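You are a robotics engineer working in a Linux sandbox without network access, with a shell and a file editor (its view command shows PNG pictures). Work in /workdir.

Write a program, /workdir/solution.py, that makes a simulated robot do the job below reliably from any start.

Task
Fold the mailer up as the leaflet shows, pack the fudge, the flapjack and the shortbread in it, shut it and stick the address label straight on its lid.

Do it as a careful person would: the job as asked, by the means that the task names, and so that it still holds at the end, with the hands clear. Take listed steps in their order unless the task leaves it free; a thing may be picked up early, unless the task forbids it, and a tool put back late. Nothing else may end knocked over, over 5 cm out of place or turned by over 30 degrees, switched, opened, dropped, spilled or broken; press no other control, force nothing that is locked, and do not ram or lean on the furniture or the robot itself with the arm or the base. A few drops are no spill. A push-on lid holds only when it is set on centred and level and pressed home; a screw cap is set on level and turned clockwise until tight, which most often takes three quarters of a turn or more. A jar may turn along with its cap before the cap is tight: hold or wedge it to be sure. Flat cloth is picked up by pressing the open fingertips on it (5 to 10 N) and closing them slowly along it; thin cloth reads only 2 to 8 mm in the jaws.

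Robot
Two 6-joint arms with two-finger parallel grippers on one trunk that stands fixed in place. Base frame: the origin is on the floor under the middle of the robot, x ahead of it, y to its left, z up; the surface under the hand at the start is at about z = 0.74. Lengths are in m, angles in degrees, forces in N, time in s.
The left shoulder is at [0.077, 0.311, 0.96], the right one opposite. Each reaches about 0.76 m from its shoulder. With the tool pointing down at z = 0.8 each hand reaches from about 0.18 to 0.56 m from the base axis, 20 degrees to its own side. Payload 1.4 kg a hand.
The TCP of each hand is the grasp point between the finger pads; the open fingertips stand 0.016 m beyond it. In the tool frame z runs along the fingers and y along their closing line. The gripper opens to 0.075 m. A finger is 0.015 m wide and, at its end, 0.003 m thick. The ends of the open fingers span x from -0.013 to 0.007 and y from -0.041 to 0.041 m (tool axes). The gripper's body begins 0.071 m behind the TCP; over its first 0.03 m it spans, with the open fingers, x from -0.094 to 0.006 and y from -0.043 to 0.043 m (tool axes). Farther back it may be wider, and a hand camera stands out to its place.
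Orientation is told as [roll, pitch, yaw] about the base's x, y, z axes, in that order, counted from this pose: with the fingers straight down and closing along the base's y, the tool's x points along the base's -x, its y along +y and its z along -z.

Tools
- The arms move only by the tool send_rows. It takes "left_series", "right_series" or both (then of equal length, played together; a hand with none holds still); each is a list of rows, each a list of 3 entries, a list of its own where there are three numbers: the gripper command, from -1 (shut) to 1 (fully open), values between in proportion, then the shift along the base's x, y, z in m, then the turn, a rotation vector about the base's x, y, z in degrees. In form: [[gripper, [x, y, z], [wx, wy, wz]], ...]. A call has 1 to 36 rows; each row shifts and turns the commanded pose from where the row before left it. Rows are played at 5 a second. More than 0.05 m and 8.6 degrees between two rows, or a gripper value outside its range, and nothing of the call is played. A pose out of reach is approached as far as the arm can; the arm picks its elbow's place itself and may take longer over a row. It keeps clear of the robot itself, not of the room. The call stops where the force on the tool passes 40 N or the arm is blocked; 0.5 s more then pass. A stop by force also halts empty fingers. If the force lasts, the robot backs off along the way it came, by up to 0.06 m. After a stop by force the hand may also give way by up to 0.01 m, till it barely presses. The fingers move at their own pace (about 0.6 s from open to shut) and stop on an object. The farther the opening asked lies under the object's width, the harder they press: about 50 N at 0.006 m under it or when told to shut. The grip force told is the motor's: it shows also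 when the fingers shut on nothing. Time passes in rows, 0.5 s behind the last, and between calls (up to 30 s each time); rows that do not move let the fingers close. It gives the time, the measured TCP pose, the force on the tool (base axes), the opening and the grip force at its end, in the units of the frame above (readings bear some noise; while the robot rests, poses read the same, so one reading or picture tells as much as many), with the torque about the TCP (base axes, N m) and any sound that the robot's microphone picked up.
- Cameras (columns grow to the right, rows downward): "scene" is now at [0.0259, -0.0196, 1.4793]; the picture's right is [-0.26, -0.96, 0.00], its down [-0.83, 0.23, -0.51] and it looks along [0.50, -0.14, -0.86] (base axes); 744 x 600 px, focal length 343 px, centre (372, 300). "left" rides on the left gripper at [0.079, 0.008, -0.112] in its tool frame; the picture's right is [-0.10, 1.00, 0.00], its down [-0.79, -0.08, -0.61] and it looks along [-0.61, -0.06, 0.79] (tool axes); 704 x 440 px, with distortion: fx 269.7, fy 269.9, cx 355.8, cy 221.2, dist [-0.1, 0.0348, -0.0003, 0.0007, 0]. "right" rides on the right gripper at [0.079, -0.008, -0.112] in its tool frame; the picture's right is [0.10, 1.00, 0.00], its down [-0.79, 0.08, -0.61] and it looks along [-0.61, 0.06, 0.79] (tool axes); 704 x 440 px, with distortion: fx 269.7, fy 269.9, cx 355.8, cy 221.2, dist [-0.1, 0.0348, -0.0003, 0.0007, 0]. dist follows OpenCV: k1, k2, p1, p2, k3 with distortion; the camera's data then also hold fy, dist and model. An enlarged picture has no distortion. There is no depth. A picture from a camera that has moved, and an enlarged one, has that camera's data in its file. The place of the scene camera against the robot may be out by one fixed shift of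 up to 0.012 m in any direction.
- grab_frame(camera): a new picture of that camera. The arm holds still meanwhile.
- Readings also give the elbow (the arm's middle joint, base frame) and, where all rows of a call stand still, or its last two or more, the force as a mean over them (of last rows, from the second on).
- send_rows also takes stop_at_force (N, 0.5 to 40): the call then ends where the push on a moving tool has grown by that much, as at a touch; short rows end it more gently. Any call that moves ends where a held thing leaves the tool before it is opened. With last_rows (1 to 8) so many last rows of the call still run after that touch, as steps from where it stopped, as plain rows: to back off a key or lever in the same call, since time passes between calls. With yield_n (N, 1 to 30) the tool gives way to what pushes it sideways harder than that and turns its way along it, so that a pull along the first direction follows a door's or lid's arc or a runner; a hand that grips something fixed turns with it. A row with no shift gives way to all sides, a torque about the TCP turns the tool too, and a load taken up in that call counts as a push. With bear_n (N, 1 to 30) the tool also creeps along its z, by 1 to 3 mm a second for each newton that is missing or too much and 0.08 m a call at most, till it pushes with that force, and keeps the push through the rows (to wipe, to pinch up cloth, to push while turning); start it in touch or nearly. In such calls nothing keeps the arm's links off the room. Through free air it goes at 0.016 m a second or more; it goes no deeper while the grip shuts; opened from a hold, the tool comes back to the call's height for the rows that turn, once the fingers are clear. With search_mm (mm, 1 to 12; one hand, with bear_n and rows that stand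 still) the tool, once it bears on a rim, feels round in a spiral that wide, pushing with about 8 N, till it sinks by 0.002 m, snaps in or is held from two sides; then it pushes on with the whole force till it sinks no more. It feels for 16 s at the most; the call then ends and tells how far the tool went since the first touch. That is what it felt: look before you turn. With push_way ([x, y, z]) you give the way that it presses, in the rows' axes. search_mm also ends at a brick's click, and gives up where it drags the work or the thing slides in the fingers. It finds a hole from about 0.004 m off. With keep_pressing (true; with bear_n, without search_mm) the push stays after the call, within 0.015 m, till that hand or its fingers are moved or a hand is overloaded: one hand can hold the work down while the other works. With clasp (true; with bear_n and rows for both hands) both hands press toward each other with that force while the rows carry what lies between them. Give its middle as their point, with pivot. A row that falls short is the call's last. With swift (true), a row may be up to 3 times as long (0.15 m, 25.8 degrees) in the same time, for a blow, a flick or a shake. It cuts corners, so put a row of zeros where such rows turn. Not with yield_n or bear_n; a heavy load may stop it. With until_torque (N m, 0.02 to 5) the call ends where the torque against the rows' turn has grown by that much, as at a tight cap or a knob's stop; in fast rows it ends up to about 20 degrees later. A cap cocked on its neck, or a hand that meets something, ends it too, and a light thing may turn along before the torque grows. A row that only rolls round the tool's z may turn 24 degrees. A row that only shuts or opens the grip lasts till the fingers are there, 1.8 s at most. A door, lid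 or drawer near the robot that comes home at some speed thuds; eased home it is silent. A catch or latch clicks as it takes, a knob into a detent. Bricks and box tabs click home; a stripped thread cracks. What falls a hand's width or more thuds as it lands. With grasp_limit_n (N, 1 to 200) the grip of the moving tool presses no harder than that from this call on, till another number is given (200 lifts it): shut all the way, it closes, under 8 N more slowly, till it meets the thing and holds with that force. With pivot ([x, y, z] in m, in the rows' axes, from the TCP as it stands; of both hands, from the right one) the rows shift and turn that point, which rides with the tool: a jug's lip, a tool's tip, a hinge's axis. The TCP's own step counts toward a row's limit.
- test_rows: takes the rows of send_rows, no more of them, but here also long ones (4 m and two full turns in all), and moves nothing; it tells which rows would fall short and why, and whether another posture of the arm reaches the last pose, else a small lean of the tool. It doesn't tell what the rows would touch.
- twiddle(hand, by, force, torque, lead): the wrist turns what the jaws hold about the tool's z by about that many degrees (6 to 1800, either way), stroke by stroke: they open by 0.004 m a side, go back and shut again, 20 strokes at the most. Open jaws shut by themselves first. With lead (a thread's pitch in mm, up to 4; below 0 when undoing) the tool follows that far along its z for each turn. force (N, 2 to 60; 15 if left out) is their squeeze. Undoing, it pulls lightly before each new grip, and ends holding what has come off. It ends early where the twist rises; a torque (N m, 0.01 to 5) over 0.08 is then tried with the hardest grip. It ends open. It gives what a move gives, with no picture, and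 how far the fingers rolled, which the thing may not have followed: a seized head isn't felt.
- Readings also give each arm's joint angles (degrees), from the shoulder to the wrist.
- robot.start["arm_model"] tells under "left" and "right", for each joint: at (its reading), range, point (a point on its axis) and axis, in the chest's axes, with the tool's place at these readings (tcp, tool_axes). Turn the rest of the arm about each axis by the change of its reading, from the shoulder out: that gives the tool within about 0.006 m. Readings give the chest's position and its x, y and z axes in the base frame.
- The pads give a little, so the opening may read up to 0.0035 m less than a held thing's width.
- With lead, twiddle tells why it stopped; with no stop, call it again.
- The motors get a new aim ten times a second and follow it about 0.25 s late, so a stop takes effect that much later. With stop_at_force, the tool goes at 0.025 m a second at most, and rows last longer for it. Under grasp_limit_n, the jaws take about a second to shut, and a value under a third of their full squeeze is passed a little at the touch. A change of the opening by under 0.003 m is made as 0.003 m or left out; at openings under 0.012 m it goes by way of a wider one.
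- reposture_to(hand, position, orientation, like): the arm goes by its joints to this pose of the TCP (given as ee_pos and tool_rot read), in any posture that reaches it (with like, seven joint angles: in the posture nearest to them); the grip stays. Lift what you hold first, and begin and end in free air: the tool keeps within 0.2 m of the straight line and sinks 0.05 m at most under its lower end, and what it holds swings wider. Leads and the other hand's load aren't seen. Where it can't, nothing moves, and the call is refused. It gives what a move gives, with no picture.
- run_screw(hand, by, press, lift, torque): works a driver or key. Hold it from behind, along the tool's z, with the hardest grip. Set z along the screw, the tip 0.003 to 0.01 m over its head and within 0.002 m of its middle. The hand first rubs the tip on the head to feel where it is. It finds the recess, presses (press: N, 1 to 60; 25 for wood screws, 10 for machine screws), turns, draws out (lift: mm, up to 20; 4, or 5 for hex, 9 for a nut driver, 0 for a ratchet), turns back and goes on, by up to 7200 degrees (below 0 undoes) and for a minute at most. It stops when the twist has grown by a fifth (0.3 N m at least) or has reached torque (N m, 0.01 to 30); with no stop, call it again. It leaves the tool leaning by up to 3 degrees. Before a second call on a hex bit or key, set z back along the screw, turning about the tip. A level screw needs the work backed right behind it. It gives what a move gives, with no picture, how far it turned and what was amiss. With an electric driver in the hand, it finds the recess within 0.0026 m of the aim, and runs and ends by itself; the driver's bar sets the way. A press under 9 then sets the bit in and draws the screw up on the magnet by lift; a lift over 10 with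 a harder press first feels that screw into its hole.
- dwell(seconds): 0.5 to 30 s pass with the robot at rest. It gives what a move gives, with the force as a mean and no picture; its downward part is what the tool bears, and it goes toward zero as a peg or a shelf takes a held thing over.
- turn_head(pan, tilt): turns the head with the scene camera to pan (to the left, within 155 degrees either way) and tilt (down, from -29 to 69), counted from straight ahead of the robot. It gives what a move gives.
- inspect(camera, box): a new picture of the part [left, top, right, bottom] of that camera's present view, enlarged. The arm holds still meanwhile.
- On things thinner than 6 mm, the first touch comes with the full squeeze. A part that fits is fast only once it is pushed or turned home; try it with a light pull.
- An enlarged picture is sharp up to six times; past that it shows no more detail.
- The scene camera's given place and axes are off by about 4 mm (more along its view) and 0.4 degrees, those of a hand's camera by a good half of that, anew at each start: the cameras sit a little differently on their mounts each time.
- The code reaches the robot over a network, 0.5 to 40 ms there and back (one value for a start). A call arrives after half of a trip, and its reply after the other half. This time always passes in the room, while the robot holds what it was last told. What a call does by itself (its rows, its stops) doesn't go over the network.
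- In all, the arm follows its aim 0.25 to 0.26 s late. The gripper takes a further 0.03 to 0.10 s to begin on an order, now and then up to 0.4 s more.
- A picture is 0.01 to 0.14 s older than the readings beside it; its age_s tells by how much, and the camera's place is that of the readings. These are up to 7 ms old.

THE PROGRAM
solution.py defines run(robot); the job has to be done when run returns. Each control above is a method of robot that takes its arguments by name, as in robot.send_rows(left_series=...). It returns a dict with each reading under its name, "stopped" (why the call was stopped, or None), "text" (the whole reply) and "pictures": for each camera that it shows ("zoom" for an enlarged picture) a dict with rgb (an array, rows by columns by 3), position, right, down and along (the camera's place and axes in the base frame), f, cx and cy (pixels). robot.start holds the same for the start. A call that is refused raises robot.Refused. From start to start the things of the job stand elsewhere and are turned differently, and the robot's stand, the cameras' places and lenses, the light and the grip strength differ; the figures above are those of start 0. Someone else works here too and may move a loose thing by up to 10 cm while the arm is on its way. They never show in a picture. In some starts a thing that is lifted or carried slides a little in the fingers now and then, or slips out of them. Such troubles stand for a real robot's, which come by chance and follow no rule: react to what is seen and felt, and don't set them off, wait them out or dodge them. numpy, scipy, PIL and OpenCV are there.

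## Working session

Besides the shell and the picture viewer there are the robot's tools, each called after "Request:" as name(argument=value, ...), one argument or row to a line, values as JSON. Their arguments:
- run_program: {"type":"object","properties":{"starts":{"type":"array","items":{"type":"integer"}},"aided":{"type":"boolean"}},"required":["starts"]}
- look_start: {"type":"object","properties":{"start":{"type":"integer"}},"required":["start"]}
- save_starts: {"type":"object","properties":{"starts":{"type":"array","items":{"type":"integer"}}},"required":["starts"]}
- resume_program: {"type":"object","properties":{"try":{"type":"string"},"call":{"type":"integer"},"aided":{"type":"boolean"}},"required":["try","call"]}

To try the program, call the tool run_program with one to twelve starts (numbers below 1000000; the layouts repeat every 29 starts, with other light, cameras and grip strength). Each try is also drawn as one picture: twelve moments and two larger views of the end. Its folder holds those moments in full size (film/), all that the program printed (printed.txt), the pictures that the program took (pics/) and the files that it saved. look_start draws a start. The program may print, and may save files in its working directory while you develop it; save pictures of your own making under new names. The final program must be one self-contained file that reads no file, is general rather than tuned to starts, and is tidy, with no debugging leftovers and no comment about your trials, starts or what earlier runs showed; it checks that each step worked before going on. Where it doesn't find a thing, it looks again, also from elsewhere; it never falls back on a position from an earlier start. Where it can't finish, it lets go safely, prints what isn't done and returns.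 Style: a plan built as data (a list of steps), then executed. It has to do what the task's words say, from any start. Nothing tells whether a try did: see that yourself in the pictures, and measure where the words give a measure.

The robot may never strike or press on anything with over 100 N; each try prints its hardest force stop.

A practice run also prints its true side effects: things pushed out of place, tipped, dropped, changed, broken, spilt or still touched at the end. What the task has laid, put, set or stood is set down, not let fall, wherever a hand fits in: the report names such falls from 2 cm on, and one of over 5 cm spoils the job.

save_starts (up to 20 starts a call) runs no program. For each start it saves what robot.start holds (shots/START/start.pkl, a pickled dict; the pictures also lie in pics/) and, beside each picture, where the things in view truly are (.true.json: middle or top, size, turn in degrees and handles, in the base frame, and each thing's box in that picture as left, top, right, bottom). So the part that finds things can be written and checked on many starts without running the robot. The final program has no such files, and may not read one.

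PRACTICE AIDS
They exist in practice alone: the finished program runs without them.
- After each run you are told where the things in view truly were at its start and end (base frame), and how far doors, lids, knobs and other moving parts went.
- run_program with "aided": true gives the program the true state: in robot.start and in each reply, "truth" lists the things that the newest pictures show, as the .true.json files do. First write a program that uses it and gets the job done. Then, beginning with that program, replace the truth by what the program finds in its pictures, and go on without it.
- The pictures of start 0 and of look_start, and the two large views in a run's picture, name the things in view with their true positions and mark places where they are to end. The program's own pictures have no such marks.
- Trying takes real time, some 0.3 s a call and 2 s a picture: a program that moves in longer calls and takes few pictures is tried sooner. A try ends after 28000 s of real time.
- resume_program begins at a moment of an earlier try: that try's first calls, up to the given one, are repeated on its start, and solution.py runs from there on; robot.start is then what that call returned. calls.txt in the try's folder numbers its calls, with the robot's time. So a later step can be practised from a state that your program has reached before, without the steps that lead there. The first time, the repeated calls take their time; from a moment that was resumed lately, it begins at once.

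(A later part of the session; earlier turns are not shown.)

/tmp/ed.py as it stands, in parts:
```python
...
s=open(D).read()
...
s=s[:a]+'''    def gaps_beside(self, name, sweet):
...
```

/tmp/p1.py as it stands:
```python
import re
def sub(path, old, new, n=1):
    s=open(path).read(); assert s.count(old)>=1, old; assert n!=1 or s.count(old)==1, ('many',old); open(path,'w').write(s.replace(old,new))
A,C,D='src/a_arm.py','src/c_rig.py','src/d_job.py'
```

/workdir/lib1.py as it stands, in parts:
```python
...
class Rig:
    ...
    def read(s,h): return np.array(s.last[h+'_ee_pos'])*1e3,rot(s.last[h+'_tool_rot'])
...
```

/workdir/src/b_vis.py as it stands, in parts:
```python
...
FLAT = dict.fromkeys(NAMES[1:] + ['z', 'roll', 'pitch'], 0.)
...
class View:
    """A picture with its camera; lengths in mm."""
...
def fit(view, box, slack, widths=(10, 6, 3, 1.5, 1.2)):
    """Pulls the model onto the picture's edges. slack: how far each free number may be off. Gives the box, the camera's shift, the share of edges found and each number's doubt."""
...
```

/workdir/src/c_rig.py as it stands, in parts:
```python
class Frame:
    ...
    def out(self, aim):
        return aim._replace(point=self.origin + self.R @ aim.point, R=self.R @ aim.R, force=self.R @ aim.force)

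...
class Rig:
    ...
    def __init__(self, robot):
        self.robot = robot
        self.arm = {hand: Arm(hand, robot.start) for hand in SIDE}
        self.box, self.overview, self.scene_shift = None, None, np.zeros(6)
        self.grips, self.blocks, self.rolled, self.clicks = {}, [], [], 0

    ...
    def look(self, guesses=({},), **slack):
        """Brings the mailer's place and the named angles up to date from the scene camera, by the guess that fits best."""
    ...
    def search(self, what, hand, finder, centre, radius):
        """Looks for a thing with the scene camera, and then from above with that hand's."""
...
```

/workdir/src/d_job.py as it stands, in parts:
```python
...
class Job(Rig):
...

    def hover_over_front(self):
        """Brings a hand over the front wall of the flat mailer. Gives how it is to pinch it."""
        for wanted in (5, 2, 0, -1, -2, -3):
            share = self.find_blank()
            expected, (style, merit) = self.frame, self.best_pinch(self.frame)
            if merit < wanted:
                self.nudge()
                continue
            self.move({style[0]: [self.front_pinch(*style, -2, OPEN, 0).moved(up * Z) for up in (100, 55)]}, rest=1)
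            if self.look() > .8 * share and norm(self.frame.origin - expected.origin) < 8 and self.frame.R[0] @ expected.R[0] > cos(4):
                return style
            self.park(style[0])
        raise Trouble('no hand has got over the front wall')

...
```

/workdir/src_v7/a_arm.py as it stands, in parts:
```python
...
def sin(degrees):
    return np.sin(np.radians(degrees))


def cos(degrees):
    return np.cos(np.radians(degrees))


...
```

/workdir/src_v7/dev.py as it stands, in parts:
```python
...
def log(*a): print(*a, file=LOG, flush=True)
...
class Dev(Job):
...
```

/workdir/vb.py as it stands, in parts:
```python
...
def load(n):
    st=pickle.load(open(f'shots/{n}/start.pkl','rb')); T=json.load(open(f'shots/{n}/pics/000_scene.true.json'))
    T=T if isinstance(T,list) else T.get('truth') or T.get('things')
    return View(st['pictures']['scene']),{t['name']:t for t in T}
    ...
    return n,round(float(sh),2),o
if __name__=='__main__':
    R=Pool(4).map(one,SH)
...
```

View /workdir/pics/m.png

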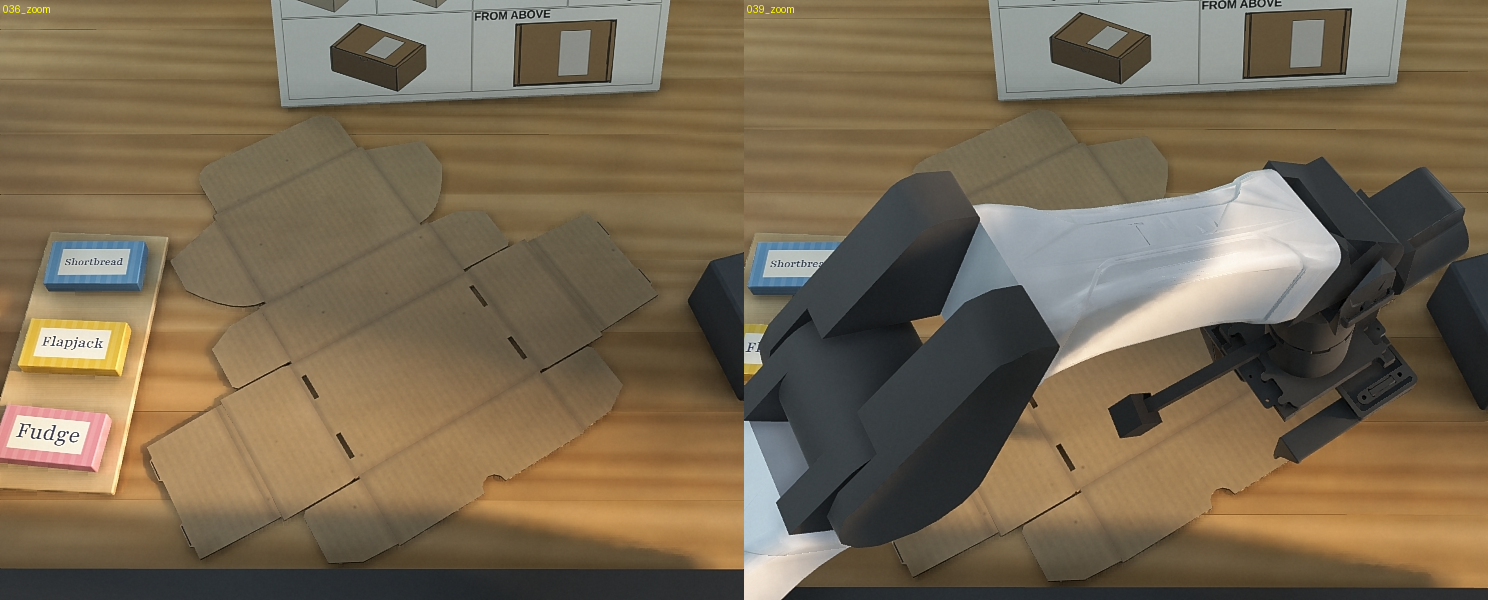

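```bash
cd /workdir; cat > vb5.py <<'EOF'
exec(open('vb.py').read().split('def one')[0])
import re
from PIL import Image
def pic(p):
    j=json.load(open(p.replace('.png','.json'))); j['rgb']=np.asarray(Image.open(p).convert('RGB')); return View(j)
rng=np.random.default_rng(0)
# true shares with the hand over the wall, relative to the clear view
rat=[]
for f in sorted(glob.glob('runs/1[01]*/log.txt')):
    L=[l for l in open(f,errors='ignore')]
    for i,l in enumerate(L):
        if 'hover_over_front' in l and '!!' not in l:
            q=lambda s:float(re.search(r'q([\d.]+)',s)[1])
            try: rat.append(round(q(L[i+2])/q(L[i-1]),2))
            except: pass
            break
print(sorted(rat))
v=pic('runs/110_start180/pics/039_zoom.png')
b,_,q,_=fit(v,dict(FLAT,x=360,y=-20,yaw=-59),dict(x=20,y=20,yaw=4),(12,8,5,3,1.5,1.2)); print(b['x'],b['y'],q)
o=[]
for _ in range(40):
    a=rng.uniform(0,360); d=rng.uniform(15,100); c=dict(b,x=b['x']+d*cos(a),y=b['y']+d*sin(a),yaw=b['yaw']+rng.uniform(-10,10))
    r,_,q,_=fit(v,c,dict(x=10,y=10,yaw=3),(12,8,5,3,1.5,1.2))
    if np.hypot(r['x']-b['x'],r['y']-b['y'])>4: o.append(round(float(q),2))
print(sorted(o))
EOF
python3 vb5.py; cat > e.py <<'EOF'
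TRIES=2
LAST=2
class D2(Dev):
    def grip_front(s,*a):
        log('style',a); Dev.grip_front(s,*a)
    def move(s,paths,*a,**k):
        import sys
        if sys._getframe(1).f_code.co_name=='grip_front' and len(list(paths.values())[0])>4:
            for j,aim in enumerate(list(paths.values())[0]):
                Dev.move(s,{list(paths)[0]:[aim]},*a,**dict(k,rest=0)); s.robot.grab_frame(camera=list(paths)[0])
            return
        return Dev.move(s,paths,*a,**k)
DEV=D2
EOF
./mk 110_start182 01
```

```text
[0.74, 0.97, 0.97, 0.99, 0.99, 0.99, 1.0, 1.0, 1.0, 1.0, 1.0, 1.0, 1.0, 1.01, 1.01, 1.01, 1.01, 1.01, 1.01, 1.01, 1.01, 1.01, 1.01, 1.01, 1.03, 1.03, 1.06, 1.06]
356.759998928817 -18.517048481919225 0.5065214268013181
[0.05, 0.07, 0.08, 0.08, 0.08, 0.09, 0.09, 0.1, 0.1, 0.1, 0.1, 0.12, 0.12, 0.12, 0.12, 0.12, 0.12, 0.13, 0.13, 0.13, 0.15, 0.15, 0.16, 0.16, 0.24, 0.25, 0.27, 0.28, 0.29, 0.29]
resume 110_start182 77
```

Request:
resume_program(
  try="110_start182",
  call=77,
  aided=true,
)

```text
start 182: the program ran to its end; ended at 123 s after 24 calls; force stops 0; side effects: bakes box front is still touched; picture: runs/111_start182/film.png
truly, at the start (base frame, m): mailer middle [0.342, -0.013, 0.741], turned -87.0 degrees; fudge middle [0.237, 0.314, 0.756], turned -86.0 degrees; mailer inside top [0.346, -0.012, 0.743], turned -87.0 degrees; flapjack middle [0.323, 0.325, 0.756], turned -83.0 degrees; shortbread middle [0.409, 0.336, 0.756], turned -80.0 degrees; address label middle [0.348, -0.408, 0.815], turned -64.0 degrees; mailer front wall middle [0.247, -0.018, 0.741], turned to 0.0 degrees (shut 90.0, open 0.0); mailer right front ear middle [0.255, -0.14, 0.741], turned to -0.0 degrees (shut 90.0, open 0.0); mailer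 left front ear middle [0.241, 0.104, 0.741], turned to -0.0 degrees (shut 90.0, open 0.0); mailer right outer wall middle [0.35, -0.145, 0.741], turned to 0.0 degrees (shut 90.0, open 0.0); orange t-shirt middle [0.321, 0.511, 0.751], its own corners (two of the hem, then the upper outer ends) [[0.44, 0.535, 0.753], [0.438, 0.47, 0.749], [0.352, 0.441, 0.749], [0.353, 0.584, 0.751]], the middle of its top edge [0.446, 0.514, 0.748], 27% lying open; mailer left outer wall middle [0.335, 0.12, 0.741], turned to 0.0 degrees (shut 90.0, open 0.0); mailer back wall middle [0.438, -0.007, 0.741], turned to -0.0 degrees (shut 90.0, open 0.0); mailer right wall top middle [0.352, -0.183, 0.741], turned to 0.0 degrees (shut 90.0, open 0.0); mailer left wall top middle [0.332, 0.158, 0.741], turned to 0.0 degrees (shut 90.0, open 0.0); mailer right back ear middle [0.444, -0.129, 0.741], turned to 0.0 degrees (shut 90.0, open 0.0)
truly, at the end (base frame, m): mailer middle [0.37, -0.035, 0.744], turned -89.0 degrees; fudge middle [0.237, 0.314, 0.756], turned -86.0 degrees; mailer inside top [0.374, -0.035, 0.745], turned -89.0 degrees; flapjack middle [0.323, 0.325, 0.756], turned -83.0 degrees; shortbread middle [0.409, 0.336, 0.756], turned -80.0 degrees; address label middle [0.348, -0.408, 0.815], turned -64.0 degrees; mailer right front ear middle [0.309, -0.159, 0.779], turned to 0.1 degrees (shut 90.0, open 0.0); mailer front wall middle [0.307, -0.036, 0.78], turned to 85.8 degrees (shut 90.0, open 0.0); mailer right outer wall middle [0.372, -0.168, 0.744], turned to 0.2 degrees (shut 90.0, open 0.0); mailer right wall top middle [0.373, -0.206, 0.744], turned to -0.1 degrees (shut 90.0, open 0.0); mailer right inner wall middle [0.373, -0.243, 0.743], turned to -0.1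 degrees (shut 90.0, open 0.0); mailer right back ear middle [0.467, -0.156, 0.742], turned to 0.2 degrees (shut 90.0, open 0.0); mailer back wall middle [0.466, -0.034, 0.742], turned to 1.9 degrees (shut 90.0, open 0.0); mailer left front ear middle [0.305, 0.086, 0.78], turned to 0.0 degrees (shut 90.0, open 0.0); home bakes board middle [0.323, 0.325, 0.744], turned -83.0 degrees; mailer left outer wall middle [0.368, 0.098, 0.744], turned to 0.0 degrees (shut 90.0, open 0.0)
truly, parts that move: mailer front wall turns from 90 (shut) to 0 (open) degrees: 0 at the start, -0.1 to 90.6 on the way, 85.8 at the end; mailer right front ear turns from 90 (shut) to 0 (open) degrees: -0 at the start, -0 to 0.1 on the way, 0.1 at the end; mailer left front ear turns from 90 (shut) to 0 (open) degrees: -0 at the start, -0 to -0 on the way, 0 at the end; mailer right outer wall turns from 90 (shut) to 0 (open) degrees: 0 at the start, 0 to 0.3 on the way, 0.2 at the end; mailer left outer wall turns from 90 (shut) to 0 (open) degrees: 0 at the start, 0 to 0.7 on the way, 0 at the end; mailer back wall turns from 90 (shut) to 0 (open) degrees: -0 at the start, -0.1 to 1.9 on the way, 1.9 at the end; mailer right wall top turns from 90 (shut) to 0 (open) degrees: 0 at the start, -0.1 to 0 on the way, -0.1 at the end; mailer left wall top turns from 90 (shut) to 0 (open) degrees: 0 at the start, 0 to 0 on the way, -0 at the end
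```

```bash
cd /workdir; ./lz 111 1 140; python3 - <<'EOF'
exec(open('/tmp/p1.py').read())
sub(D,"if self.look() > .8 * share and","if self.look() > .55 * share and")
EOF
```

```text
78 108s move:1859 l [-2.4 -1. -1.4] F[ 2 -5 -3] w36.0/0 M(378 -18 1|-85) 
style ('right', 70, 13, 25)
79 110s move:1859 r [1.7 2.8 2.9] F[1 0 3] w74.9/0 M(378 -18 1|-85) front=42
80 111s move:1857 r [1.5 4.1 3.3] F[-1 1 3] w74.9/0 M(378 -18 1|-85) front=42
82 113s move:1857 r [1.3 1.8 2.3] F[ 0 -1 1] w63.0/0 M(378 -18 1|-85) front=42
84 113s move:1857 r [1.2 0. 0.6] F[ 2 -2 0] w56.0/0 M(378 -18 1|-85) front=42
86 115s move:1857 r [ 1.1 -0.5 0.7] F[ 0 -2 1] w49.0/0 M(380 -18 1|-85) front=42
88 115s move:1857 r [-0.2 -0.1 2.1] F[ 1 -4 2] w42.0/0 M(385 -17 0|-85) front=45
90 117s move:1857 r [-3.8 6.4 4.9] F[-1 -1 2] w35.0/0 M(388 -14 1|-86) front=57
92 118s move:1857 r [-3.4 3.7 5.6] F[ 1 -4 3] w28.3/2 M(388 -14 0|-86) front=61
94 STOP stopped in row 1 (right hand): the held thing left the tool; the comma
94 119s move:1857 r [-5.2 6.7 6.2] F[0 0 0] w19.9/3 M(388 -14 1|-86) front=70
96 120s move:1857 r [-4.2 6.7 6.1] F[ 0 -4 7] w13.6/2 M(386 -13 0|-86) front=77
98 121s move:1857 r [-4.6 5.5 6.6] F[ 1 -4 6] w2.1/51 M(380 -13 0|-85) 
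100 122s move:1859 r [-2.1 0.6 0.3] F[ 1 -1 0] w2.1/51 M(381 -12 1|-85) 
101 123s move:1859 r [-4.5 6.6 4.6] F[0 0 1] w2.1/51 M(370 -35 3|-89 t2) back=2
== saved 02 at call 101 123s M(370 -35 3|-89 t2) back=2
```

```bash
cd /workdir
cat > vb6.py <<'EOF'
exec(open('vb.py').read().split('def one')[0])
import re
from PIL import Image
def pic(p):
    j=json.load(open(p.replace('.png','.json'))); j['rgb']=np.asarray(Image.open(p).convert('RGB')); return View(j)
def looks(run):
    """step -> list of (pic, x,y,yaw)"""
    Z_=sorted(glob.glob(run+'/pics/*_zoom.png')); k=-1; step=0; out={}; fresh=False
    for l in open(run+'/log.txt',errors='ignore'):
        if '  zoom' in l: k+=1; fresh=True
        elif '== saved' in l: step=int(l.split()[2])+1
        elif l.startswith('   fit') and fresh:
            fresh=False; m=re.match(r'\s*fit \((\S+) (\S+)\|(\S+)\)',l); out.setdefault(step,[]).append((Z_[k],*map(float,m.groups())))
    return out
def state(run,n): return pickle.load(open(f'{run}/state_{n:02d}.pkl','rb'))[1]
def shares(run,look,box,guesses,**slack):
    v=pic(look[0]); v.move(state(run,0)['scene_shift'])
    b=dict(box,x=look[1],y=look[2],yaw=look[3])
    return [fit(v,dict(b,**g),{'x':10,'y':10,'yaw':3,**slack},(12,8,5,3,1.5,1.2))[:3:2] for g in guesses]
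def one(run):
    try:
        L=looks(run); o={}
        for n,S in((5,'L'),(8,'R')):
            e=['bear'+S,'fear'+S]; G=[dict(zip(e,a)) for a in((85.,80.),(85.,0.),(0.,80.),(0.,0.))]; b=state(run,n)['box']
            r=shares(run,L[n][-1],b,G,back=5,lid=3,**dict.fromkeys(e,10)); o['ear'+S]=(r[0][1]-r[1][1],r[0][1]-r[2][1],r[0][0][e[0]],r[0][0][e[1]])
            r=shares(run,L[n][-2],b,G,back=5,lid=3,**dict.fromkeys(e,10)); o['pre'+S]=(r[2][1]-r[3][1],r[1][1]-r[3][1],r[0][1]-r[3][1])
        r=shares(run,L[18][0],state(run,17)['box'],[dict(flap=53.),dict(flap=10.)],lid=8,flap=12); o['flap']=(r[0][1]-r[1][1],r[0][0]['flap'],r[0][1])
        r=shares(run,L[17][0],state(run,17)['box'],[dict(flap=53.),dict(flap=10.)],lid=8,flap=12); o['preflap']=(r[0][1]-r[1][1],r[0][0]['flap'],r[1][0]['flap'])
        r=shares(run,L[19][0],state(run,18)['box'],[{},dict(wingL=55.),dict(wingR=55.),dict(wingL=55.,wingR=55.,lid=5.)],lid=6,flap=8,wingL=6,wingR=6); o['wing']=(r[0][1]-r[1][1],r[0][1]-r[2][1],r[0][1]-r[3][1],r[0][0]['wingL'],r[0][0]['wingR'],r[0][0]['lid'],r[0][1])
        return o
    except Exception as e: return {}
if __name__=='__main__':
    cv2.setNumThreads(1); np.set_printoptions(precision=3,suppress=True,linewidth=200)
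    R=[r for r in Pool(2).map(one,sorted(glob.glob('runs/104*')+glob.glob('runs/110*'))) if r]; print(len(R))
    for k in R[0]:
        a=np.array([r[k] for r in R],float); print(k,'min',a.min(0),'med',np.median(a,0),'max',a.max(0))
EOF
time python3 vb6.py; grep -ah "spread:" runs/1[01]*/log.txt | python3 -c "
import sys,re,numpy as np
L=[re.search(r'l \[([^\]]*)\].* w([\d.]+)/',l) for l in sys.stdin]
a=np.array([[float(m[1].split()[2]),float(m[2])] for m in L]).reshape(-1,4,2); print('spread dz',a[:,1,0].min(),a[:,1,0].max(),'w',a[:,2,1].min())"; grep -ah " slide:" runs/1[01]*/log.txt | python3 -c "
import sys,re,numpy as np
a=np.array([list(map(float,re.search(r'[lr] \[([^\]]*)\]',l)[1].split())) for l in sys.stdin]); print('slide',np.sort(np.hypot(a[:,0],a[:,1]))[-5:].round(1))"
```

```text
19
earL min [ 0.014  0.034 85.    78.896] med [ 0.022  0.046 85.    80.   ] max [ 0.037  0.067 91.618 80.649]
preL min [-0.028 -0.039 -0.061] med [-0.013 -0.014 -0.028] max [ 0.002 -0.    -0.002]
earR min [ 0.012  0.016 83.468 80.   ] med [ 0.028  0.046 85.    80.   ] max [ 0.043  0.068 91.321 83.701]
preR min [-0.04  -0.029 -0.046] med [-0.009 -0.022 -0.03 ] max [ 0.003  0.004 -0.007]
flap min [ 0.05  48.866  0.691] med [ 0.083 50.709  0.731] max [ 0.099 51.961  0.754]
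preflap min [-0.09  45.981 -1.976] med [-0.04  50.715  1.172] max [ 0.011 53.     6.093]
wing min [-0.008 -0.019  0.374 89.    84.043 33.894  0.71 ] med [-0.003 -0.002  0.447 89.    87.232 37.609  0.777] max [ 0.028  0.055  0.493 89.    90.23  38.735  0.789]
spread dz -0.2 3.0 w 45.8
slide [12.4 12.6 12.7 12.7 13.5]
real	0m35.676s
user	1m1.713s
sys	0m1.077s
```

```bash
cd /workdir; ls; wc -l src/*.py; cat e.py; cat mk
```

```text
chk.py
d.py
dry.py
e.py
e2.py
fitarm.py
fitbody.py
geo.py
hv.py
kin.py
lay.py
lay2.py
lc
le
lf
lg
lg2
lib0.py
lib1.py
lk
lp
lq
lr
lr2
lt
lw
lz
mall
mk
mock.py
mont.py
ops.py
pics
pk.py
rect.py
runs
shots
sm
solution.py
spheres.npy
src
src_v1
src_v2
src_v3
src_v4
src_v5
src_v6
src_v7
st.py
start0
t1.py
t10.py
t11.py
t12.py
t13.py
t14.py
t15.py
t16.py
t17.py
t18.py
t19.py
t2.py
t20.py
t21.py
t22.py
t23.py
t24.py
t3.py
t4.py
t5.py
t6.py
t7.py
t8.py
t9.py
tail.py
vb.py
vb2.py
vb3.py
vb4.py
vb5.py
vb6.py
vis.py
vt.py
  210 src/a_arm.py
  327 src/b_vis.py
  336 src/c_rig.py
  864 src/d_job.py
  110 src/dev.py
 1847 total
TRIES=2
LAST=2
class D2(Dev):
    def grip_front(s,*a):
        log('style',a); Dev.grip_front(s,*a)
    def move(s,paths,*a,**k):
        import sys
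        if sys._getframe(1).f_code.co_name=='grip_front' and len(list(paths.values())[0])>4:
            for j,aim in enumerate(list(paths.values())[0]):
                Dev.move(s,{list(paths)[0]:[aim]},*a,**dict(k,rest=0)); s.robot.grab_frame(camera=list(paths)[0])
            return
        return Dev.move(s,paths,*a,**k)
DEV=D2
#!/usr/bin/env python3
"""mk [RUN STATE]: builds the development solution.py, optionally from a saved state"""
import os,sys,glob,base64,pickle
st=None
if len(sys.argv)>2:
    d=glob.glob(f'/workdir/runs/{sys.argv[1]}*/state_{sys.argv[2]}.pkl')[0]; b=open(d,'rb').read(); st=base64.b64encode(b).decode(); print('resume',d.split('/')[3],pickle.loads(b)[0])
open('/workdir/solution.py','w').write(''.join(open('/workdir/'+f).read() for f in('src/a_arm.py','src/b_vis.py','src/c_rig.py','src/d_job.py','src/dev.py',os.environ.get('E','e.py')))+'\nSTATE=%r\nFIRST=%d\n'%(st,int(sys.argv[3]) if len(sys.argv)>3 else int(sys.argv[2])+1 if st and sys.argv[2].isdigit() else 0))
```

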